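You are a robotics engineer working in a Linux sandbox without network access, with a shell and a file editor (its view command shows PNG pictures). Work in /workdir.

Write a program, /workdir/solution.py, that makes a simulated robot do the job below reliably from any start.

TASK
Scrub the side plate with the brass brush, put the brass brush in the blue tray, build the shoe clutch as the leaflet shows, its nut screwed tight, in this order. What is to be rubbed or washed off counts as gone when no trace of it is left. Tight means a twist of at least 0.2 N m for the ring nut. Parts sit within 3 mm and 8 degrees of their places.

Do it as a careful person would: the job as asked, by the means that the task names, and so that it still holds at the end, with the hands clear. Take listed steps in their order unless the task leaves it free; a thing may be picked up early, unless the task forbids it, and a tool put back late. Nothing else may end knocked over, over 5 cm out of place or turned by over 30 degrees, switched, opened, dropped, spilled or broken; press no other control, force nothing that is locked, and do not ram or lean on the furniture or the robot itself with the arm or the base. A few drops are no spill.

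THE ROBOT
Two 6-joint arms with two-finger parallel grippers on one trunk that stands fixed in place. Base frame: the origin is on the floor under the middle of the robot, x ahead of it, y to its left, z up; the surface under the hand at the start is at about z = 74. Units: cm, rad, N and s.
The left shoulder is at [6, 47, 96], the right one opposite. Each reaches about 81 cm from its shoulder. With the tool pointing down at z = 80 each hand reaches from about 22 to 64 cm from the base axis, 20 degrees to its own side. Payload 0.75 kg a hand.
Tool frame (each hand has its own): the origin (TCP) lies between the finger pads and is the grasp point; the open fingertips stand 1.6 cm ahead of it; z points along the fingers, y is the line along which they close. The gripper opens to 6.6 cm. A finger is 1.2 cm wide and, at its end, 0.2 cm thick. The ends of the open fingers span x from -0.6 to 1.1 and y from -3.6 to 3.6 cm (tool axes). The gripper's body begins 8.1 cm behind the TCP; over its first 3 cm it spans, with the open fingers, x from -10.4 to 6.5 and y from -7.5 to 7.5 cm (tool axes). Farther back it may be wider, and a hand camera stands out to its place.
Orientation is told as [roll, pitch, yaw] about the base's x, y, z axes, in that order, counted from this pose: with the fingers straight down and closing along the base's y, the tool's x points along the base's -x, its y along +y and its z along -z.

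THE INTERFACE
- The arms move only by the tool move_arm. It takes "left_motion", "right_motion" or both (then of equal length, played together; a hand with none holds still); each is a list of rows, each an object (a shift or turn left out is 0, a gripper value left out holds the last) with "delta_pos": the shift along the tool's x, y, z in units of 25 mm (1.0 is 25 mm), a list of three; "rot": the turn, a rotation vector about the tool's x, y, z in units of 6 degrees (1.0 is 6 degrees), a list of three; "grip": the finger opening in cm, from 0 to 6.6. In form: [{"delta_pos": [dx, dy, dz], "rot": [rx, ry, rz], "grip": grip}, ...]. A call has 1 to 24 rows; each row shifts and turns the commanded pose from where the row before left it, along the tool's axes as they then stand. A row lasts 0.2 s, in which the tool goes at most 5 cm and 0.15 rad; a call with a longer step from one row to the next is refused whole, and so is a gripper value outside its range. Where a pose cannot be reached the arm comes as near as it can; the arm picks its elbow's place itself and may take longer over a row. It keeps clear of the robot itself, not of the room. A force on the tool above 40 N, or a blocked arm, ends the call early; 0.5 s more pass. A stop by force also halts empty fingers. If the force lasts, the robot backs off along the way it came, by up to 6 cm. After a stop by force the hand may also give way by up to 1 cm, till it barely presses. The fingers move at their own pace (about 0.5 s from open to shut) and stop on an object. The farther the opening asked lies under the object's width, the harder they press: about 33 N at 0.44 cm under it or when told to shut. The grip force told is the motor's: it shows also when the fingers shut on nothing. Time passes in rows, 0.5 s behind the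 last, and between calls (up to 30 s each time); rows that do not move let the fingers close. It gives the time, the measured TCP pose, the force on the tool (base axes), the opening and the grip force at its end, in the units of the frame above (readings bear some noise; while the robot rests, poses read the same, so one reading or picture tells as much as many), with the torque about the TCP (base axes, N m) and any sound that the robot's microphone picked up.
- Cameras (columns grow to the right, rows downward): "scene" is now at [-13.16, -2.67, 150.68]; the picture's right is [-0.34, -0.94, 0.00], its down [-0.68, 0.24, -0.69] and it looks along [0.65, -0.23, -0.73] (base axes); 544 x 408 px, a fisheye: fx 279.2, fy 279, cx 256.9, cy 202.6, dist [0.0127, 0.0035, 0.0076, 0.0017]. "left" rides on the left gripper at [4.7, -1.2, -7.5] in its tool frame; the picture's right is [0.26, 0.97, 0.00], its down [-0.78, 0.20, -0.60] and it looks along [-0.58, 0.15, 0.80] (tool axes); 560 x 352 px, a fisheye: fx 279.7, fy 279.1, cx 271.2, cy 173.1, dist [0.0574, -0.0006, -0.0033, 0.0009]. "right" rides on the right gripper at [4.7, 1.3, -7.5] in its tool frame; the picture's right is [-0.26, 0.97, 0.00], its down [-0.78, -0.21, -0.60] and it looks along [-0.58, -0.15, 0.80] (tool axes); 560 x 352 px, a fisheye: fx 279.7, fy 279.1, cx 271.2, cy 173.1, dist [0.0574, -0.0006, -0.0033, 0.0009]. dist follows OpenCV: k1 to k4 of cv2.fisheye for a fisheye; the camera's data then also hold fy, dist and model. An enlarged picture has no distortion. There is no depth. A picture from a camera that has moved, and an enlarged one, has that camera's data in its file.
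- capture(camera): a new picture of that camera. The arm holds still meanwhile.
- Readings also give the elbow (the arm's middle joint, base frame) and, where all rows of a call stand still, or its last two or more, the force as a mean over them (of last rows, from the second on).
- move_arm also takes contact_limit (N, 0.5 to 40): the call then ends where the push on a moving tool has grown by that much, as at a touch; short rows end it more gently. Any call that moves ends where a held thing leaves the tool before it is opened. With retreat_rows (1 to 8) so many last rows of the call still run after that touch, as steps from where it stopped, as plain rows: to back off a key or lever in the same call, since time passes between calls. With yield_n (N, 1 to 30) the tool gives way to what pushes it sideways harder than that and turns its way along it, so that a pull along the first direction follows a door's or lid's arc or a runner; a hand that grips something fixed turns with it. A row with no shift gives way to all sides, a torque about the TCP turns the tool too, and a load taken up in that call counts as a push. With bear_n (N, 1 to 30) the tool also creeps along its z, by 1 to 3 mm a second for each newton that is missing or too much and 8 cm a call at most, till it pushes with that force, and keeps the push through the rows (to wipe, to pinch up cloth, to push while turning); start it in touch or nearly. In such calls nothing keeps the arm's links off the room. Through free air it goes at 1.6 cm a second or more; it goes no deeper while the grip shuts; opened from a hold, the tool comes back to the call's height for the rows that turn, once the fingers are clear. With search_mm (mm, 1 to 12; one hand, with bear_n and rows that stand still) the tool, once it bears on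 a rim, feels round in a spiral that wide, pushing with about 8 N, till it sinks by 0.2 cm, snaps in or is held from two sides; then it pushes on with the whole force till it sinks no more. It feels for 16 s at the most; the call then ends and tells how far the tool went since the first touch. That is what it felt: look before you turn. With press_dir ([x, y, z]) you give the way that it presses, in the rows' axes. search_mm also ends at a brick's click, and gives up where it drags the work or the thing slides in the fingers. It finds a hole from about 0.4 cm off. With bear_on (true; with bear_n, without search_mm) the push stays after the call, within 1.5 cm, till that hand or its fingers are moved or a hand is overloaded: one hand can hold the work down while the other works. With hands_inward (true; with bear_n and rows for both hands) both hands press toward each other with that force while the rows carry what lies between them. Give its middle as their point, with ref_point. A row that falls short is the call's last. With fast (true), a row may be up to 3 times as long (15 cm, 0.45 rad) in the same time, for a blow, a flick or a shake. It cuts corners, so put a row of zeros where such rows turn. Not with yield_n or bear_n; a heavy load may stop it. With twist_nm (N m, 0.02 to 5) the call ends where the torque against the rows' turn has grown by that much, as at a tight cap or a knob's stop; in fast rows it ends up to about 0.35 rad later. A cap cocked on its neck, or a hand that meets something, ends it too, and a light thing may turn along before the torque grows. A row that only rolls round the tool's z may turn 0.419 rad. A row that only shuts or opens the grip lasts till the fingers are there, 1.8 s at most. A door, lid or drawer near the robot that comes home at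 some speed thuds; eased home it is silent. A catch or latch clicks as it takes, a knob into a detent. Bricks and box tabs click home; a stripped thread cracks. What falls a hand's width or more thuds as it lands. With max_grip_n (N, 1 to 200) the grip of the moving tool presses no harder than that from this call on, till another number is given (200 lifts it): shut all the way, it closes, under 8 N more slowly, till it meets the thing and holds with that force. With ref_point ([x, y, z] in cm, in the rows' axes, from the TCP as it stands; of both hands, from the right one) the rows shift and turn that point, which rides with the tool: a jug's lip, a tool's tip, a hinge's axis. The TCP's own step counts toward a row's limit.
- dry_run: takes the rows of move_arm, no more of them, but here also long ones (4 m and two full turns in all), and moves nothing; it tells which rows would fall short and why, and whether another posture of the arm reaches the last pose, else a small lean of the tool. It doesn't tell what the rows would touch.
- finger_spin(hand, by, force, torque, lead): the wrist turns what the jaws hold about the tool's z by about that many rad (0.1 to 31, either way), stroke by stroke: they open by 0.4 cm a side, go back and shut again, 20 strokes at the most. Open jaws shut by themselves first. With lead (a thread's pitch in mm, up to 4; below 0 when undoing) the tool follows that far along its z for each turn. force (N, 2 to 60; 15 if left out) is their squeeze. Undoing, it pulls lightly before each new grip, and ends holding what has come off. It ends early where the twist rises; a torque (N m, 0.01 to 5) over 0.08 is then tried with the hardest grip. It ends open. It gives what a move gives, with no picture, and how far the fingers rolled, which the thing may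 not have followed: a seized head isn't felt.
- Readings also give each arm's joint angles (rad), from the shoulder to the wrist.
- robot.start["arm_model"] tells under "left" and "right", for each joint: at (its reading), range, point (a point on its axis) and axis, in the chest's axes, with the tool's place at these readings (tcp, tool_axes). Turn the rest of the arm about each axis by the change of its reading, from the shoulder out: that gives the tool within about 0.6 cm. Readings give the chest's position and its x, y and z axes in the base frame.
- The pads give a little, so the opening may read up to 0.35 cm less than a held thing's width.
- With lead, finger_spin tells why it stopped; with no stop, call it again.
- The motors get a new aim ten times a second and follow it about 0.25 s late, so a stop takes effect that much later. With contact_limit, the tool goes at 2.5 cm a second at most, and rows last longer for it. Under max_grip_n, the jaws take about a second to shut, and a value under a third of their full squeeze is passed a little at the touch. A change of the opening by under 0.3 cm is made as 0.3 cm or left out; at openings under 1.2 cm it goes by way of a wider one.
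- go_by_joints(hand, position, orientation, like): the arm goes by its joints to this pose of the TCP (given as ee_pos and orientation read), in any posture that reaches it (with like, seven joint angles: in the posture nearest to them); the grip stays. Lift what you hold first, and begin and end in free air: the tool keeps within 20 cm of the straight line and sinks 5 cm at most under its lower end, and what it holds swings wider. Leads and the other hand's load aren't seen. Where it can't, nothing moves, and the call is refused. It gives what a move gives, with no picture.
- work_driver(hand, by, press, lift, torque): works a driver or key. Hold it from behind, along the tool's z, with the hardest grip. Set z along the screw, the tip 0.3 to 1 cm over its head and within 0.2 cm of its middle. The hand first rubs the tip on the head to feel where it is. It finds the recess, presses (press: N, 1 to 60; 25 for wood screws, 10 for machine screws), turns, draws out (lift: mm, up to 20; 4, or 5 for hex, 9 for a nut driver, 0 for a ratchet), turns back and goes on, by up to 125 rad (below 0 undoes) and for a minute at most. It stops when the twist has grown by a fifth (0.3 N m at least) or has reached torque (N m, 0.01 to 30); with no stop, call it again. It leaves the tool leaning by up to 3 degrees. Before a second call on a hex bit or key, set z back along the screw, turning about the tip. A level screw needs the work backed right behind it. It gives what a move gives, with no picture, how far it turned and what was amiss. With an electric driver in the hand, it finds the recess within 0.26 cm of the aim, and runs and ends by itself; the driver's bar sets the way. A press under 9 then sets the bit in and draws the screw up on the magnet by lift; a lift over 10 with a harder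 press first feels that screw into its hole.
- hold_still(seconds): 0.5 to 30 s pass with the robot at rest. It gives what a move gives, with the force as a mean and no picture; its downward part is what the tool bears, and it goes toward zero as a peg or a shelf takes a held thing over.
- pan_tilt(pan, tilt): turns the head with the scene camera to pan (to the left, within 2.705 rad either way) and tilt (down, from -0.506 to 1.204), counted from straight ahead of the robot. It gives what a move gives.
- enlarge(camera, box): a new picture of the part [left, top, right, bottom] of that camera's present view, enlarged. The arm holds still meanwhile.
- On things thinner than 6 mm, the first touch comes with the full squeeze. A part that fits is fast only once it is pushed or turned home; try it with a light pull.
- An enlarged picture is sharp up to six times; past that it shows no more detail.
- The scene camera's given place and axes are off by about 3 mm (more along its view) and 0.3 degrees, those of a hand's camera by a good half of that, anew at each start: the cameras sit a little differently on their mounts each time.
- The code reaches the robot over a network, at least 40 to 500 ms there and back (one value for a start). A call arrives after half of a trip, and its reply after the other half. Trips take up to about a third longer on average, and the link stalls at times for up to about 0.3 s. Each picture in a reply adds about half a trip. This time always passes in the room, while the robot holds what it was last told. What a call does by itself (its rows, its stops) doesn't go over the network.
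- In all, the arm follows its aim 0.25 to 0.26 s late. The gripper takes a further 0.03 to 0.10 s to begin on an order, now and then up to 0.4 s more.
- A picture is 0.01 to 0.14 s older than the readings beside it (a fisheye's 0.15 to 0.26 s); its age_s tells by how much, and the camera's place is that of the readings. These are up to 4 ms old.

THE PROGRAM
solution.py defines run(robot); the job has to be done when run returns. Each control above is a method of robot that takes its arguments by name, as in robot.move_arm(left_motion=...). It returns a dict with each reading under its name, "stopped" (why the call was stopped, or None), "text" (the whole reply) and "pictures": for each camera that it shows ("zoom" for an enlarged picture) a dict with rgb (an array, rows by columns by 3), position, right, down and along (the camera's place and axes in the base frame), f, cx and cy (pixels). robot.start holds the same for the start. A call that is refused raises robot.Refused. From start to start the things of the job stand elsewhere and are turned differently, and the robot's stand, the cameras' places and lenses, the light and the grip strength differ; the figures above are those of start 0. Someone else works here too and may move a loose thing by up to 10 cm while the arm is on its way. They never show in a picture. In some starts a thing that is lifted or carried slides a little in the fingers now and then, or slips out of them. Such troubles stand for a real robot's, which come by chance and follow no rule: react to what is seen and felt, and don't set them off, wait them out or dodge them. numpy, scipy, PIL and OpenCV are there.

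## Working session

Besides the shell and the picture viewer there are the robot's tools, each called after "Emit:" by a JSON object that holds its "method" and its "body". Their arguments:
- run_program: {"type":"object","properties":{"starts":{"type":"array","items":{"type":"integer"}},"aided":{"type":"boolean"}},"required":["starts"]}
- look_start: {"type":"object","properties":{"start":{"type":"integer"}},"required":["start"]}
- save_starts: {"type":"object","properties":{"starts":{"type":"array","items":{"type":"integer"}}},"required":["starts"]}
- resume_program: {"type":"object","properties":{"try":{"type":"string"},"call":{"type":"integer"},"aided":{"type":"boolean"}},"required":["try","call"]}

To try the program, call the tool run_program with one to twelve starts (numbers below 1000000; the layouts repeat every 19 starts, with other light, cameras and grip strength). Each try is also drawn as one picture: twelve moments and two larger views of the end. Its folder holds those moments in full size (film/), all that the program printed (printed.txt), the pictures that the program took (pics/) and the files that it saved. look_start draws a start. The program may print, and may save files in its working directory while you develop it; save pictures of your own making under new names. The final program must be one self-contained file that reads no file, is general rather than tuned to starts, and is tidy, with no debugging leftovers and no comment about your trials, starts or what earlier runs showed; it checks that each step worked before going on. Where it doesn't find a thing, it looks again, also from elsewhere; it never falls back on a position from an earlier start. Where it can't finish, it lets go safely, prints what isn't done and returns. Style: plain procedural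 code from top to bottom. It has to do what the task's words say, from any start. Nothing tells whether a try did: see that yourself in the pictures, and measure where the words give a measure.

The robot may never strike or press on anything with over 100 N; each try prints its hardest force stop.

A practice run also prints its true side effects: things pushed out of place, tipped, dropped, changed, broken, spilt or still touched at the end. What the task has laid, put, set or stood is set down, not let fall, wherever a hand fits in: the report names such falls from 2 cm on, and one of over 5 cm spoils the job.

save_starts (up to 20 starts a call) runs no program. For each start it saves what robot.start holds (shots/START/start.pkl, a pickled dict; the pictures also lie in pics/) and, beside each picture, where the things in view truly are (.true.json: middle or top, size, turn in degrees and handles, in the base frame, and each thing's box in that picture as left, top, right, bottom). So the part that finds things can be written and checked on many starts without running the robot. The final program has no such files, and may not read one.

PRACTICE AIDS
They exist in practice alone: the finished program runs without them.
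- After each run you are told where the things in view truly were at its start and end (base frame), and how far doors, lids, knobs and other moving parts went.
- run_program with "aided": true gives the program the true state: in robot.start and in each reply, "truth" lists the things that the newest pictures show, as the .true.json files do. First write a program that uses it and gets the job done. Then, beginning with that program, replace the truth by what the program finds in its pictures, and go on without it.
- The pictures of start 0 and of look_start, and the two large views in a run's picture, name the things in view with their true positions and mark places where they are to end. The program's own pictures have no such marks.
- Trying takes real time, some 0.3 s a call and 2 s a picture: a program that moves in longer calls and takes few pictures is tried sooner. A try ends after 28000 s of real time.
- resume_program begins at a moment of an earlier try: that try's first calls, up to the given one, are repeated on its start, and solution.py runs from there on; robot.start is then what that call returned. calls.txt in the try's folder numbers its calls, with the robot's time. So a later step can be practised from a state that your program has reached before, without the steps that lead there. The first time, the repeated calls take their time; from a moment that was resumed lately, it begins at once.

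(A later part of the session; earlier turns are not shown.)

```bash
cd /workdir && sed -n 58,80p src/f_plan.py; cat src/g_hands.py
```

```text
    for pose, _, total in pinches(O, outward, 0, pitches, cost):
        pad = apply(pose, PAD)
        rise = top - depth - pad[:, 2].min()
        span = pad[pad[:, 2] + rise < top] @ ahead
        chord = np.sqrt(inner ** 2 - np.ptp(span) ** 2 / 4)
        pose = shifted(pose, (chord + outer) / 2 * outward - (span.min() + span.max()) / 2 * ahead + rise * UP)
        yield turned_about(pose, polar(chord, angle, top), rad(lean) * ahead), round(outer - chord, 1), total


def when_turned(way, grasps):
    """Grasps that are told for a thing turned that way, in the thing's own frame."""
    return [(frame(axes=way.T) @ pose, width, cost) for pose, width, cost in grasps]


def grasp_table(groups, dip=0.0):
    """With a dip, the fingertips go so much farther down before they shut, to bear on what the thing lies on."""
    poses, widths, costs = zip(*itertools.chain(*groups))
    return dict(pose=np.array(poses), held=np.array(poses), width=np.array(widths), cost=np.array(costs), dip=np.full(len(costs), dip))


def with_leaning(grasps, more, rolls):
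    """The grasps, and more with the hand leaning across the brush; as the fingers shut, the brush rolls into line."""
    for roll in rolls:
# ---------------------------------------------------------------- looking, taking and putting down

CLEAR_ENOUGH = {"shoe": 0.55, "nut": 0.5, "plate": 0.45, "drum": 0.45, "holder": 0.36, "brush": 0.42, "tray": 0.35}


def hand_picture(robot, hand, point, radius):
    arm, tool = arms[hand], tool_pose(hand)
    picture = zoom(robot, hand, seen_from(arm["lens"], tool @ arm["mount"]), point, radius)
    picture["mask"] = painted(picture, apply(tool, finger_points(arm["width"])), 4)
    return picture


def see_thing(picture, hand, name, reach):
    """Where a thing that lies within reach of its expected place appears in a hand's picture.

    From close by only a piece of the brush shows, too little to tell how it is turned."""
    (thing, pose), middle = world[name], middle_of(name)
    others = things_near(middle, thing["radius"], but=[name, "board", "surroundings"]) + [hand_as_thing(other(hand))]
    nearer = unit(picture["position"] - middle) * min(reach / 2, 1.2)
    slack, turns = (1.0, 0.1), [O, *(pose[:3, k] * rad(a) for k in range("hulls" in thing, 3) for a in (6, -6))]
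    if thing is BRUSH and reach < 1:
        slack, turns = (1.0, 0.002), [O]
    best = fit(picture, thing, [shifted(pose, k * nearer) for k in ((-1, 0, 1) if reach > 1 else (0,))], reach, others, slack)
    if best[1] < 0.6 or "hulls" in thing:
        guesses = [shifted(turned_about(pose, middle, vector), k * nearer) for vector in turns for k in (-1, 0, 1)]
        again = fit(picture, thing, guesses, reach + 1.2, others, slack, 12 if "hulls" in thing else 6)
        best = max(best, again, key=lambda found: found[1] - 0.05 * abs(apply(found[0], thing["middle"]) - middle)[2])
    as_expected = norm(apply(best[0], thing["middle"]) - middle) < 0.8
    if best[1] < CLEAR_ENOUGH[thing["name"]] * (0.7 if as_expected and reach < 1 else 1):
        raise Failed(f"the {name} is not where it was seen")
    return best[0]


def see_load(picture, hand):
    """Find how the held thing lies in the hand; it may have slid, or swung about the pads."""
    check_load(hand)
    arm = arms[hand]
    thing, view = world[arm["holds"]][0], seen_from(picture, arm["mount"])
    slack = (0.3, 0.1, 0.3, 0.02, 0.25, 0.03) if thing is BRUSH else (0.4, 0.2, 0.4, 0.1, 0.25, 0.15)
    best = fit(view, thing, [arm["in_hand"]], 0.4, (), slack)
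    if best[1] < 0.6:
        guesses = [turned_about(arm["in_hand"], TIP, rad([0, swing, spin]))
                   for swing in range(-36, 37, 9) for spin in ((0,) if thing is BRUSH else (-10, 0, 10))]
        best = max(best, fit(view, thing, guesses, 1.0, (), slack, 5), key=lambda found: found[1] - 0.05 * (found is not best))
    if best[1] < 0.35:
        raise Failed(f"the {arm['holds']} is not clear to see in the {hand} hand")
    arm["in_hand"] = best[0]
    carry_along(hand)


def look_at_load(robot, hand):
    name = arms[hand]["holds"]
    point = (middle_of(name) + apply(tool_pose(hand), TIP)) / 2
    see_load(hand_picture(robot, hand, point, world[name][0]["radius"] + 1.5), hand)


def look_at(robot, hand, fixture, reach=0.4):
    """Find where the hand truly is by a thing that stands still, and how its load lies in it. Gives the picture."""
    load = arms[hand]["holds"]
    picture = hand_picture(robot, hand, (middle_of(fixture) + middle_of(load or fixture)) / 2, 9)
    if load:
        see_load(picture, hand)
    seen = see_thing(picture, hand, fixture, reach)
    if fixture == "plate":
        seen = turned_about(seen, seen[:3, 3], (yaw_of(pose_of(fixture)) - yaw_of(seen)) * UP)
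    correct_hand(hand, pose_of(fixture) @ inverse(seen) @ tool_pose(hand))
    return seen_from(picture, tool_pose(hand) @ arms[hand]["mount"])


def viewpoint(hand, tool):
    """A pose drawn back along the camera's line of sight till the hand and its load are well clear."""
    away, points = unit(0.35 * UP - (tool @ arms[hand]["mount"])[:3, 2]), hand_points(hand)
    things = things_near(tool[:3, 3], 25, but=[arms[hand]["holds"]])
    poses = [shifted(tool, distance * away) for distance in range(3, 13)]
    return next((pose for pose in poses if gap_to(things, apply(pose, points)).min() > 2), poses[-1])


def go(robot, hand, tool, opening=None):
    move(robot, hand, straight(tool_pose(hand), tool), opening)


def load_to(hand, pose):
    """The tool pose that brings the load to a pose, if the arm can get there."""
    tool = pose @ inverse(arms[hand]["in_hand"])
    if joint_room(hand, tool) < -0.1:
        raise Failed(f"the {arms[hand]['holds']} lies so in the hand that its place is out of reach")
    return tool


def close_on(robot, hand, name, grasp):
    """Bring the fingers around a thing by sight, and shut them on it."""
    arm, thing = arms[hand], world[name][0]

    def look(reach):
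        point = (middle_of(name) + apply(pose_of(name) @ grasp["pose"], TIP)) / 2
        seen = see_thing(hand_picture(robot, hand, point, thing["radius"] + reach + 1), hand, name, reach)
        if hand_with(name):
            correct_hand(hand, pose_of(name) @ inverse(seen) @ tool_pose(hand))
        else:
            too_high = apply(seen, thing["middle"])[2] - middle_of(name)[2]
            if abs(too_high - arm["offset"][2]) > 2.2:
                raise Failed(f"the {name} is not where it was seen")
            world[name] = (thing, raised_by(seen, -too_high))
            correct_hand(hand, raised_by(tool_pose(hand), -too_high))
        return pose_of(name) @ grasp["pose"]

    arm["tried"].append(pose_of(name) @ grasp["pose"])
    travel(robot, hand, backed_off(pose_of(name) @ grasp["pose"], STAND_OFF), opening_for(grasp["width"]))
    go(robot, hand, backed_off(look(2.5), 2.2))
    tool = look(0.7)
    for _ in range(3):
        follow(robot, hand, straight(tool_pose(hand), tool))
        tool = look(0.5)
        beside, above = norm((tool_pose(hand) - tool)[:2, 3]), (tool_pose(hand) - tool)[2, 3]
        if beside < 0.3 and -0.25 < above < 0.1:
            break
    if norm((tool_pose(hand) - tool)[:3, 3]) > 0.9:
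        raise Failed(f"the fingers do not get around the {name}")
    in_hand, expected = inverse(tool_pose(hand)) @ pose_of(name), inverse(grasp["pose"])
    slide = (in_hand - expected)[:3, 3] * [1, 0, 1]
    if grasp["dip"]:
        follow(robot, hand, straight(tool_pose(hand), shifted(tool, -grasp["dip"] * pose_of(name)[:3, 2]), 0.3))
    set_grip(robot, hand, 0)
    if not -0.7 < arm["width"] - grasp["width"] < 0.4:
        raise Failed(f"the fingers shut to {arm['width']:.1f} cm on the {name}")
    arm.update(holds=name, taken_at=tool, in_hand=shifted(inverse(grasp["held"]), slide))


def is_on_shaft(name):
    beside, above = norm((middle_of(name) - middle_of("holder"))[:2]), (pose_of(name) - pose_of("holder"))[2, 3]
    return beside < 1.0 and above < SHAFT_TOP + 0.3


def drag_nearer(robot, hand):
    """Slide the drum along what it stands on, past the other things, till the shoulder can raise it."""
    start, tool, points = pose_of("drum")[:3, 3], tool_pose(hand), hand_points(hand)
    things, ways = things_near(O, np.inf, but=["drum"]), []
    for spot in np.unique(free_spots("drum")[:, :3, 3], axis=0):
        end = shifted(turned_about(tool, start, (bearing(hand, spot) - bearing(hand, start)) * UP), (spot - start) * [1, 1, 0])
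        if abs(spot[2] - start[2]) < 0.6 and joint_room(hand, end) > 0:
            path = straight(tool, end)
            gap = gap_to(things, placed(np.array(path), points) + 0.9 * UP).min()
            ways.append((min(gap, 0.8) - 0.3 * max(strain(hand, end) + 2, 0) - 0.02 * norm(spot - start), path))
    if ways:
        follow(robot, hand, max(ways, key=lambda way: way[0])[1])


def lift_clear(robot, hand):
    """Lift the load straight up, and off the pins or the shaft if it is on them."""
    if arms[hand]["holds"] == "drum" and not bears_drum(hand) and strain(hand, tool_pose(hand)) > 0:
        drag_nearer(robot, hand)
    thing, pose = world[arms[hand]["holds"]]
    rise, tool = 4.0 if thing is DRUM else 2.5, tool_pose(hand)
    if norm((pose - pose_of("holder"))[:2, 3]) < 2.5:
        top = pose_of("holder")[2, 3] + (PIN_TOP if thing is SHOE else SHAFT_TOP)
        rise = max(1.0, top + rise / 2 - apply(pose, thing["skin"])[:, 2].min())
    move(robot, hand, [raised_by(tool, height) for height in (0.2, 0.5, *np.linspace(0.9, rise, int(rise / 0.8) + 1))])


def can_be_lifted(name):
    """The drum is too heavy to be drawn off the shaft again."""
    return not (name == "drum" and is_on_shaft(name))


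def take(robot, hand, name, grasp):
    park(robot, other(hand))
    close_on(robot, hand, name, grasp)
    if can_be_lifted(name):
        lift_clear(robot, hand)
        look_at_load(robot, hand)


def let_go(robot, hand, play=1.4):
    """Open the fingers by so much and draw them back."""
    arm = arms[hand]
    arm["holds"] = None
    set_grip(robot, hand, arm["width"] + play)
    away = [raised_by(backed_off(tool_pose(hand), back), 0.5) for back in (3.5, 2.0, 0.5)]
    follow(robot, hand, straight(tool_pose(hand), next((pose for pose in away if joint_room(hand, pose) > -0.1), away[-1])))


def put_down(robot, hand, pose):
    """Set the load down in a pose, aiming lower till the soft arm shows that it rests."""
    arm = arms[hand]
    travel(robot, hand, raised_by(pose, 2.5) @ inverse(arm["in_hand"]))
    with contextlib.suppress(Failed):
        look_at_load(robot, hand)
    go(robot, hand, raised_by(pose, 1.2) @ inverse(arm["in_hand"]))
    for depth in (0.5, 1.1):
        aim = raised_by(pose, -depth) @ inverse(arm["in_hand"])
        if not follow(robot, hand, straight(tool_pose(hand), aim, 0.5)) or (tool_pose(hand) - aim)[2, 3] > 0.25:
            break
    check_load(hand)
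    world[arm["holds"]] = (world[arm["holds"]][0], pose)
    let_go(robot, hand)


def set_aside(robot, hand):
    """Put the load upright on a free spot, or else back where it was taken."""
    arm, name = arms[hand], arms[hand]["holds"]
    spots, grasp = free_spots(name), grasp_table([[(inverse(arm["in_hand"]), arm["width"], 0.0)]])
    way = 0.01 * norm(spots[:, :3, 3] - (pose_of(name)[:3, 3] + apply(pose_of("board"), [-8, 0, 0])) / 2, axis=1)
    if bears_drum(hand) and strain(hand, tool_pose(hand)) > 0:
        shoulder = joints_for(hand, as_read(hand, raised_by(spots, 2.5) @ grasp["pose"][0]))[:, 1]
        way += 10 * np.maximum(joints_for(hand, arm["read"])[1] - shoulder, 0)
    best = np.argsort(way - reach_ease(hand, name, spots @ grasp["pose"][0], 3.0))[:60]
    merit, spot = max((grasp_ease(hand, name, spots[s], grasp)[0] - way[s], s) for s in best)
    back = brought_to_rest(world[name][0], arm["taken_at"] @ arm["in_hand"], -UP, things_near(O, np.inf, but=[name]))
    put_down(robot, hand, spots[spot] if merit > -0.5 else back)


def free_hand(robot, hand):
    """After a trouble, set down what a hand still holds, or else open it and draw it back."""
    for _ in range(3):
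        if arms[hand]["holds"] and not has_lost_load(hand) and can_be_lifted(arms[hand]["holds"]):
            with contextlib.suppress(Failed):
                lift_clear(robot, hand)
                return set_aside(robot, hand)
    if arms[hand]["holds"] or not is_parked(hand):
        let_go(robot, hand, 0.8)


def hand_over(robot, name, giver, give, pose, take_grasp):
    """Pass a thing from hand to hand in the air. Gives the hand that has it."""
    take(robot, giver, name, give)
    travel(robot, giver, load_to(giver, pose))
    look_at_load(robot, giver)
    taker = other(giver)
    own_error = {key: arms[taker][key] for key in ("offset", "twist")}
    close_on(robot, taker, name, take_grasp)
    let_go(robot, giver)
    park(robot, giver)
    arms[taker].update(own_error)
    look_at_load(robot, taker)
    return taker


def aim_camera(robot, hand, point, pitch, distance):
    """Bring an empty hand to where its camera looks at a point from that far."""
    tool = frame(axes=tool_axes(bearing(hand, point), pitch))
    camera = tool @ arms[hand]["mount"]
    tool = shifted(tool, point - distance * camera[:3, 2] - camera[:3, 3])
    travel(robot, hand, raised(hand, tool, max(90, tool[2, 3] + 0.1)), OPEN)


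def look_from_hand(robot, hand, point):
    """Look over the bench from above with a hand's camera, for what the head cannot see."""
    park(robot, other(hand))
    aim_camera(robot, hand, point, rad(5), 36)
    view = (lambda place, radius: hand_picture(robot, hand, place, radius)), []
    overview = view[0](point, 40)
    with contextlib.suppress(Failed):
        correct_hand(hand, pose_of("holder") @ inverse(see_thing(overview, hand, "holder", 3.5)) @ tool_pose(hand))
        overview = seen_from(overview, tool_pose(hand) @ arms[hand]["mount"])
    return view, overview


def search_for(robot, name):
    """If the survey has missed a thing, look again: on the holder, where it was last, and from the hands."""
    if not missing([name]):
        return
    view = head_view(robot)
    find_on_holder(view, name)
    centres = [middle_of("holder") + UP] + ([apply(last_seen[name], LOOSE[name]["middle"])] if name in last_seen else [])
    for centre in centres:
        if missing([name]) and name != "brush":
            centre[2] = BOARD_Z + (5 if norm((centre - middle_of("holder"))[:2]) < 5 else 1)
            find_at(view, [name], [centre] + [centre + polar(3.5, a) for a in range(0, 360, 60)])
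    for (x, y), hand in itertools.product(((9, 0), (9, 20), (-8, 12)), HANDS):
        if missing([name]):
            side = np.sign(SHOULDERS[hand][1])
            find_loose(*look_from_hand(robot, hand, apply(pose_of("board"), [x, side * y, 1])))
    if missing([name]):
        raise Failed(f"the {name} is nowhere to be seen")


def fetch(robot, name, goals, grasps, rise, hands=HANDS):
    """Get a thing into a hand that can bring it to one of the goals. Gives that hand and goal."""
    for _ in range(4):
        merit, hand, grasp, pose, is_goal = plan_move(name, goals, grasps, rise, hands)
        if merit < -0.1 and world[name][0]["name"] in GRASPS_FOR_PASSING:
            other_merit, moves, goal = plan_hand_over(name, goals, grasps, rise, hands)
            if other_merit > max(merit, -0.7):
                hand = hand_over(robot, name, *moves)
                if goal is not None:
                    return hand, goal
                set_aside(robot, hand)
                continue
        if merit < -0.7:
            raise Failed(f"no hand can take the {name} where it is to go")
        take(robot, hand, name, grasp)
        if is_goal:
            arms[hand]["tried"].append(pose @ grasp["pose"])
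            return hand, pose
        put_down(robot, hand, pose)
    raise Failed(f"the {name} was set down and taken again to no avail")
```

```bash
cd /workdir && cat src/h_scrub.py src/y_main.py
```

```text
# ---------------------------------------------------------------- scrubbing

SECTORS = np.arange(30, 390, 60)
scrubbing = dict(owed=np.full(len(SECTORS), 2), radii=[4.0, 3.9, 3.5, 4.2, 3.7, 4.0, 3.4], rust_tint=None)
done, doubts = set(), []


def brush_on_plate(azimuth, yaw, rise, side=0.0):
    """The bristles on the plate's ring at an azimuth; with the same yaw, the handle lies across the centre."""
    axes = rot_z(rad(yaw))
    point = pose_of("plate")[:3, 3] + polar(scrubbing["radii"][0], azimuth, 0.2 + rise) + polar(side, azimuth + 90)
    return frame(point - axes @ BRISTLES, axes)


def plate_face(robot):
    """Points of the plate's face as the head sees them, with their tint (red against blue) and brightness in %."""
    picture = zoom(robot, "scene", head["lens"], middle_of("plate"), 7)
    pose, quality = fit(picture, PLATE, spun(PLATE, pose_of("plate")), 1.5, (), (0.5, 0.5, 0.1, 0.02, 0.02, 0.1))
    if quality < CLEAR_ENOUGH["plate"] or lean_of(pose) > rad(5):
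        raise Failed("the plate does not lie as it did")
    world["plate"] = (PLATE, pose)
    grid = np.array(list(itertools.product(np.arange(-4.6, 4.7, 0.1), np.arange(-4.6, 4.7, 0.1), [0.2])))
    from_holes = norm(grid[:, None, :2] - np.array(HOLES["plate"])[:, :2], axis=2).min(1)
    points = apply(pose, grid[(np.abs(norm(grid, axis=1) - 3.35) < 1.15) & (from_holes > 0.8)])
    logs = 100 * np.log(cv2.GaussianBlur(picture["rgb"].astype(np.float32), (0, 0), 2.5) + 1)
    colours = sample(logs, project(picture, points)[None])[0]
    return points - pose[:3, 3], colours[:, 0] - colours[:, 2], colours.mean(1)


def rusty_sectors(robot):
    """Which sectors of the plate show rust: browner than bare steel, or darker than their surroundings."""
    points, tint, brightness = plate_face(robot)
    x, y = points[:, :2].T
    terms, keep = np.c_[np.ones(len(x)), x, y, x * x, x * y, y * y], np.ones(len(x), bool)
    for _ in range(4):
        shade = brightness - terms @ np.linalg.lstsq(terms[keep], brightness[keep], rcond=None)[0]
        keep = shade > -2
    rusty = (tint > min(scrubbing["rust_tint"] - 15, np.percentile(tint, 10) + 3)) | (shade < -4)
    off = np.abs(wrap(np.degrees(np.arctan2(y, x))[rusty] - SECTORS[:, None], 360))
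    return (off < 36).sum(1) >= 15


def scrub_sector(robot, hand, azimuth, yaw):
    """Feel for the plate with the bristles and rub to and fro along its ring."""
    def tool(rise, side=0.0):
        return brush_on_plate(azimuth, yaw, rise, side) @ inverse(arms[hand]["in_hand"])

    move(robot, hand, by_joints(hand, tool_pose(hand), tool(1.2)))
    look_at(robot, hand, "plate", 0.8)
    for depth in (0.45, 0.85, 1.25):
        follow(robot, hand, straight(tool_pose(hand), tool(-depth), 0.6))
        touch = (tool_pose(hand) - tool(0))[2, 3]
        if touch + depth > 0.3:
            break
    check_load(hand)
    rubbed = follow(robot, hand, [tool(touch - 0.4, side) for side in 2.4 * np.sin(np.pi / 3 * np.arange(1, 25))])
    check_load(hand)
    go(robot, hand, raised_by(tool_pose(hand), 1.5))
    return rubbed


def scrub_plate(robot):
    """Scrub sector by sector, round after round, till each has had a further pass after it looked clean."""
    for name in ("plate", "brush"):
        search_for(robot, name)
    if lean_of(pose_of("plate")) > rad(5):
        return put_down(robot, *fetch(robot, "plate", free_spots("plate"), FLAT_PLATE_GRASPS, 3.0))
    if scrubbing["rust_tint"] is None:
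        scrubbing["rust_tint"] = np.median(plate_face(robot)[1])
    goals = [brush_on_plate(a, a, 0.5) for a in range(0, 360, 30)]
    hand, _ = fetch(robot, "brush", goals, SCRUBBING_GRASP, 3.0, [min(HANDS, key=lambda h: norm(SHOULDERS[h] - middle_of("plate")))])
    owed, radii = scrubbing["owed"], scrubbing["radii"]

    def tool(azimuth, yaw, rise):
        return brush_on_plate(azimuth, yaw, rise) @ inverse(arms[hand]["in_hand"])

    neutral = min(range(0, 360, 3), key=lambda a: abs(joints_for(hand, as_read(hand, tool(a, a, 0)))[5]))
    angles = wrap(SECTORS - neutral, 360)
    while owed.any() and len(radii) > 1:
        for count, k in enumerate([k for k in np.argsort(angles) if owed[k]]):
            azimuth, yaw = neutral + angles[k], neutral + np.clip(angles[k], -158, 158)
            if not count:
                travel(robot, hand, tool(azimuth, yaw, 3.0))
                look_at(robot, hand, "plate", 2.5)
            owed[k] -= scrub_sector(robot, hand, azimuth, yaw)
        travel(robot, hand, shifted(tool(neutral, neutral, 5.0), [-4, 16 * np.sign(SHOULDERS[hand][1]), 0]))
        owed[rusty_sectors(robot)] = 2
        radii.pop(0)
    if owed.any():
        doubts.append("the side plate may still show a trace of rust")
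    done.add("scrubbing")


def brush_is_in_tray():
    """Whether the brush was laid in the tray and has not been seen elsewhere since."""
    if "brush laid" not in done or "brush" not in world:
        return "brush laid" in done
    x, y, z = apply(inverse(pose_of("tray")) @ pose_of("brush"), [(-8.5, 0, 1.7), (8.5, 0, 1.7)]).T
    return not hand_with("brush") and np.abs(x).max() < 10.05 and np.abs(y).max() < 3.3 and z.max() < 3.6


def stow_brush(robot):
    search_for(robot, "brush")
    goals = [pose_of("tray") @ frame((0, 0, 0.45), rot_z(rad(a)) @ rot_y(rad(-3))) for a in (0, 180)]
    hand = hand_with("brush")
    if hand:
        goal = max(goals, key=lambda goal: joint_room(hand, goal @ inverse(arms[hand]["in_hand"])))
    else:
        hand, goal = fetch(robot, "brush", goals, GRASPS["brush"], 4.0)
    travel(robot, hand, load_to(hand, raised_by(goal, 4)))
    look_at(robot, hand, "tray", 2.0)
    put_down(robot, hand, goal)
    done.add("brush laid")


# ---------------------------------------------------------------- the job

STEPS = (("scrubbing the side plate", scrub_plate, lambda: "scrubbing" in done),
         ("putting the brush in the tray", stow_brush, brush_is_in_tray),
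         ("fitting the parts", fit_next_part, lambda: len(built) == 6),
         ("screwing the nut tight", screw_nut, lambda: "tightening" in done))


def steps_left():
    return [(title, step) for title, step, is_done in STEPS if not is_done()]


def get_ready(robot):
    for hand in HANDS:
        move(robot, hand, by_joints(hand, tool_pose(hand), park_pose(hand)), OPEN)
        if arms[hand]["calibration"] < 0.8:
            calibrate_camera(hand, robot.capture(camera=hand)["pictures"][hand])
    robot.pan_tilt(pan=0.03, tilt=0.9)
    head["lens"] = robot.capture(camera="scene")["pictures"]["scene"]


def clear_hands(robot):
    for hand in HANDS:
        free_hand(robot, hand)
    for hand in HANDS:
        park(robot, hand)


def run(robot):
    """Look over the bench and do the first step that is not done, again and again; after a trouble, clear the hands first."""
    wake_arms(robot)
    troubles, went_well = 0, True
    for _ in range(40):
        try:
            if not head:
                get_ready(robot)
            if not went_well:
                clear_hands(robot)
            if not hand_with("brush"):
                for hand in HANDS:
                    park(robot, hand)
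                survey(robot)
            if not steps_left() or troubles > 15:
                break
            steps_left()[0][1](robot)
            went_well = True
            for arm in arms.values():
                arm["tried"].clear()
        except (Failed, robot.Refused) as trouble:
            print("Trouble:", trouble)
            troubles, went_well = troubles + 1, False
    else:
        with contextlib.suppress(Failed, robot.Refused):
            clear_hands(robot)
    for doubt in doubts:
        print(f"Not sure: {doubt}.")
    print("Not done: " + ", ".join(title for title, _ in steps_left()) + "." if steps_left() else "The job is done.")
```

```bash
cd /workdir && cat src/i_build.py
```

```text
# ---------------------------------------------------------------- building the clutch

SHAFT_STEP, THREAD_PITCH, NUT_OPENING = 8.04, 0.175, 4.6
TIGHT = 0.2  # N m


def at_height(goal, z):
    return raised_by(goal, pose_of("holder")[2, 3] + z - goal[2, 3])


def misfit(name, goal):
    """How far beside and how far above their places the holes of a part are, at the worst."""
    holes = HOLES[world[name][0]["name"]]
    error = apply(pose_of(name), holes) - apply(goal, holes)
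    return norm(error[:, :2], axis=1).max(), error[:, 2].max()


def hover(robot, hand, goal, look, tolerance):
    """Bring the load to a pose in free air, correcting by sight till its holes are in line."""
    for _ in range(5):
        settle(robot, hand, load_to(hand, goal))
        look()
        if misfit(arms[hand]["holds"], goal)[0] < tolerance:
            break


def sink(robot, hand, goal, look):
    """Lower the load straight down, then if need be toward the goal and harder. Gives whether it went down."""
    name = arms[hand]["holds"]
    for extra in (0.0, 0.3):
        aim = raised_by(goal, -extra) if extra else raised_by(pose_of(name), (goal - pose_of(name))[2, 3])
        follow(robot, hand, straight(tool_pose(hand), load_to(hand, aim), 0.35))
        look()
        if misfit(name, goal)[1] < 0.3:
            return True
    return False


def slip_over(robot, hand, goal, top, depth, look, tolerance=0.07):
    """Bring the holes of the load over pins that end at height top, and so deep onto them."""
    for _ in range(4):
        hover(robot, hand, at_height(goal, top + 0.4), look, tolerance)
        if sink(robot, hand, at_height(goal, top - depth), look):
            return
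        follow(robot, hand, [raised_by(tool_pose(hand), 0.5)])
    raise Failed(f"the {arms[hand]['holds']} does not go on")


def approach_holder(robot, hand, goal):
    travel(robot, hand, viewpoint(hand, load_to(hand, goal)))
    look_at(robot, hand, "holder", 2.5)
    travel(robot, hand, load_to(hand, goal))
    look_at(robot, hand, "holder", 0.8)


def check_seat(robot, hand, name, seat):
    """Look whether a part that was let go lies in its seat, and count it as built if so."""
    count_as_built(name, seat)
    picture = hand_picture(robot, hand, middle_of("holder"), 7)
    seen, _ = fit(picture, world["holder"][0], [pose_of("holder")], 0.8, (), (0.5, 0.05))
    count_as_loose(name)
    picture = seen_from(picture, pose_of("holder") @ inverse(seen) @ camera_pose(picture))
    world[name] = (LOOSE[name], see_thing(picture, hand, name, 0.8))
    beside, above = misfit(name, seat)
    if beside > 0.2 or not -0.5 < above < 0.2:
        raise Failed(f"the {name} lies {beside:.1f} cm beside and {above:.1f} cm above its seat")
    count_as_built(name, seat)


def fit_shoe(robot, name):
    hand, goal = fetch(robot, name, [raised_by(seat, 0.6) for seat in seats_for(name)], GRASPS["shoe"], 3.0)

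    def look():
        look_at(robot, hand, "holder")

    approach_holder(robot, hand, at_height(goal, PIN_TOP + 1.3))
    slip_over(robot, hand, goal, PIN_TOP, 0.7, look)
    if not any(sink(robot, hand, goal, look) for _ in range(3)):
        raise Failed(f"the {name} does not go on its second pin")
    let_go(robot, hand, 0.7)
    check_seat(robot, hand, name, at_height(goal, DISC_TOP))


def fit_plate(robot):
    """Bring the tipped plate over the shaft and onto the pin beside the fingers; let go, it drops on the others."""
    hand, seat = fetch(robot, "plate", [on_holder(SHAFT_TOP + 1, a) for a in (0, 120, 240)], GRASPS["plate"], 0.5)
    outward = unit(apply(seat @ inverse(arms[hand]["in_hand"]), TIP) * [1, 1, 0] - seat[:3, 3] * [1, 1, 0])
    pin = max(apply(seat, HOLES["plate"]), key=lambda hole: hole @ outward)
    goal = turned_about(seat, pin, rad(PLATE_TIP) * np.cross(UP, outward))

    def look():
        look_at(robot, hand, "holder")

    approach_holder(robot, hand, at_height(goal, SHAFT_TOP + 1.5))
    hover(robot, hand, at_height(goal, SHAFT_TOP + 0.8), look, 0.3)
    go(robot, hand, load_to(hand, at_height(goal, PIN_TOP + 2)))
    look()
    slip_over(robot, hand, goal, PIN_TOP + (goal - seat)[2, 3], 0.5, look)
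    let_go(robot, hand, 0.7)
    check_seat(robot, hand, "plate", at_height(seat, PLATE_SEAT))


def fit_drum(robot):
    """The drum hides the shaft from the hand that holds it, so the other hand watches from the side.

    The arm cannot raise it out there, so it comes from above and from the shoulder's side, and only sinks."""
    hand, goal = fetch(robot, "drum", [on_holder(DRUM_SEAT, a) for a in range(0, 360, 10)], GRASPS["drum"], 9.0)
    watcher, inward = other(hand), polar(-1, np.degrees(bearing(hand, goal[:3, 3])))

    def look(reach=0.6):
        check_load(hand)
        picture = hand_picture(robot, watcher, middle_of("drum"), 9)
        arms[hand]["in_hand"] = inverse(tool_pose(hand)) @ see_thing(picture, watcher, "drum", reach)
        carry_along(hand)

    def over_shaft(short, height):
        return load_to(hand, shifted(at_height(goal, SHAFT_TOP + height), short * inward))

    aim_camera(robot, watcher, middle_of("holder") + 3 * UP, rad(20), 29)
    for reach in (3.0, 0.4):
        look_at(robot, watcher, "holder", reach)
    if is_on_shaft("drum"):
        look(1.0)
    else:
        travel(robot, hand, over_shaft(2.5, 4.0))
        look(2.5)
        for short, height in ((0.7, 3.0), (0.2, 2.0), (0, 1.2), (0, 0.6)):
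            go(robot, hand, over_shaft(short, height))
            look(0.9)
    for z in (SHAFT_TOP - 1.0, SHAFT_STEP - 1.0, DRUM_SEAT + 1.8, DRUM_SEAT):
        if (pose_of("drum") - at_height(goal, z))[2, 3] > 0 and not any(sink(robot, hand, at_height(goal, z), look) for _ in range(4)):
            break
    if not is_on_shaft("drum"):
        raise Failed("the drum does not go on")
    let_go(robot, hand)
    check_seat(robot, watcher, "drum", goal)


def fit_nut(robot):
    """Set the nut on the end of the shaft, till it rests on the thread.

    Its faces look alike, but only one takes the thread; upside down, it slides on down to the drum."""
    if is_on_shaft("nut") and middle_of("nut")[2] < on_holder(THREAD_TOP)[2, 3]:
        world["nut"] = (NUT, posed_at(NUT, middle_of("nut"), OVERTURNED))
        done.add("finding the nut's top")
    either_way = "finding the nut's top" not in done and lean_of(pose_of("nut")) > rad(60)
    ways = (UPRIGHT, OVERTURNED) if either_way else (UPRIGHT,)
    goals = [on_holder(THREAD_TOP + NUT_HEIGHT / 2, a) @ posed_at(NUT, O, way) for a in range(0, 360, 10) for way in ways]
    hand, goal = fetch(robot, "nut", goals, GRASPS["nut"], 2.5)
    if goal[2, 2] < 0:
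        flip = posed_at(NUT, NUT["middle"], OVERTURNED)
        goal, arms[hand]["in_hand"] = goal @ flip, arms[hand]["in_hand"] @ flip
        carry_along(hand)

    def look():
        look_at(robot, hand, "holder")

    approach_holder(robot, hand, at_height(goal, SHAFT_TOP + 1.6))
    slip_over(robot, hand, goal, SHAFT_TOP, 0.7, look)
    let_go(robot, hand)
    check_seat(robot, hand, "nut", goal)


def fit_next_part(robot):
    wanted = [name for name in LOOSE if name not in built and seats_for(name)]
    name = min(wanted, key=lambda name: norm(middle_of(name) - middle_of("holder")) if name in world else np.inf)
    search_for(robot, name)
    if name in SHOES and name not in built:
        fit_shoe(robot, name)
    elif name not in built:
        {"plate": fit_plate, "drum": fit_drum, "nut": fit_nut}[name](robot)


def best_stroke(nut):
    """The hand and grasp with the most room to turn the nut, and four yaws of the nut along their stroke."""
    yaws, strokes = rad(np.arange(-270, 270, 3)), []
    poses = np.array([frame(nut[:3, 3], rot_z(yaw)) for yaw in yaws])
    things = things_near(nut[:3, 3], 30, but=["nut"])
    for hand, (grasp, _, _) in itertools.product(HANDS, pinches(0.5 * UP, polar(1, 0), 0, (33, 40, 45, 50, 55))):
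        fingers, body = hand_gaps(poses @ grasp, OPEN, things)
        elbow = joints_for(hand, as_read(hand, poses @ grasp))[:, 2]
        free = (joint_room(hand, poses @ grasp) > 0.03) & (elbow > 0.6) & (fingers > 0.2) & (body > 1.5)
        for is_free, run in itertools.groupby(range(len(yaws)), free.__getitem__):
            run = yaws[list(run)]
            if is_free and len(run) > 5:
                stations = run.mean() + min(np.ptp(run), rad(96)) * np.linspace(0.5, -0.5, 4)
                strokes.append((min(len(run), 50) - 10 * grasp[2, 2] - 10 * (grasp[2, 0] > 0), hand, grasp, stations))
    if not strokes:
        raise Failed("no hand can turn the nut")
    return max(strokes, key=lambda stroke: stroke[0])[1:]


def turn_nut_down(robot, heights):
    """Turn the nut stroke by stroke about its own axis, noting its height, till the pads slip on it at its seat.

    Gives by how much the twist has grown there."""
    hand, grasp, yaws = best_stroke(on_holder(NUT_SEAT))
    arm, errors = arms[hand], {}

    def tool(yaw, rise=0.0):
        return frame(on_holder(heights[-1] + rise)[:3, 3], rot_z(yaw)) @ grasp

    def swing(stations, rise):
        """The way round the nut by these yaws; the arm's error differs from one to the next."""
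        marks, path = [arm["read"] @ inverse(grasp)], []
        for yaw in stations:
            arm.update(errors.get(yaw, {}))
            marks.append(as_read(hand, tool(yaw, rise)) @ inverse(grasp))
        for start, end in zip(marks, marks[1:]):
            count = rows_between(start, end, swing=0.135)
            path += [as_true(hand, between(start, end, k / count) @ grasp) for k in range(1, count + 1)]
        return path

    def look(yaw, reach):
        """Note the arm's error at a yaw; a change of it means that the holder has crept, and holds for all yaws."""
        picture = look_at(robot, hand, "holder", reach)
        if yaw in errors:
            creep = arm["offset"] - errors[yaw]["offset"]
            errors.update({key: dict(error, offset=error["offset"] + creep) for key, error in errors.items()})
        errors[yaw] = dict(offset=arm["offset"], twist=arm["twist"])
        return picture

    def measure(picture, span):
        """How much higher than expected the nut is seen."""
        found = fit_above(picture, NUT, on_holder(heights[-1]), np.arange(-span, span + 0.01, 0.025))
        return found[0] if found else 0.0

    park(robot, other(hand))
    travel(robot, hand, backed_off(tool(yaws[0]), 3.5), NUT_OPENING)
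    look_at(robot, hand, "holder", 2.5)
    go(robot, hand, tool(yaws[0], 0.9))
    rises = []
    for yaw in yaws:
        move(robot, hand, swing([yaw], 0.9))
        rises.append(measure(look(yaw, 1.5), 1.2))
    if heights[-1] > THREAD_TOP - 0.15 and abs(np.median(rises)) > 0.5:
        raise Failed("the nut does not rest on the thread")
    heights[-1] = max(heights[-1] + np.median(rises), NUT_SEAT)
    twists, growth, stations, turned, misses = [], [], yaws, 0.0, 0
    while len(growth) < 16 and not (len(growth) > 5 and min(growth[-4:]) > 0.22):
        move(robot, hand, swing(stations[::-1][1:], 0.0))
        heights[-1] = max(heights[-1] + 0.5 * measure(look(stations[0], 0.9), 0.3), NUT_SEAT)
        for _ in range(3):
            if norm((tool_pose(hand) - tool(stations[0]))[:3, 3]) > 0.2:
                follow(robot, hand, [tool(stations[0])])
                look(stations[0], 0.6)
        set_grip(robot, hand, 0)
        if 2.2 < arm["width"] < 3.1:
            advance = THREAD_PITCH * np.ptp(stations) / (2 * np.pi)
            follow(robot, hand, swing(stations[1:], -advance - 0.05))
            turned, twist = turned + advance, arm["torque"][2]
            heights.append(max(heights[-1] - advance, NUT_SEAT))
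            world["nut"] = (NUT, on_holder(heights[-1]))
            if heights[-1] < NUT_SEAT + 0.3 and twists:
                growth.append(twist - np.median(twists))
            else:
                twists.append(twist)
        else:
            misses += 1
        set_grip(robot, hand, NUT_OPENING)
        if misses > 3:
            raise Failed("the fingers miss the nut")
        if turned > 2.5 or turned > 0.5 and heights[-1] > THREAD_TOP - 0.2:
            raise Failed("the nut does not come down the thread")
        stations = yaws[2:] if growth and growth[-1] > 0.13 and heights[-1] < NUT_SEAT + 0.15 else yaws
    let_go(robot, hand, 0.4)
    return np.median(growth[-5:])


def screw_nut(robot):
    """While it is turned the nut counts as loose; after a trouble it stays so unless it has taken the thread."""
    heights = [built["nut"][1][2, 3]]
    count_as_loose("nut")
    try:
        if turn_nut_down(robot, heights) < TIGHT:
            doubts.append("the nut is down on the drum, but the twist was not felt to grow enough")
        done.add("tightening")
    finally:
        if heights[-1] < THREAD_TOP - 0.2:
            count_as_built("nut", on_holder(heights[-1]))
```

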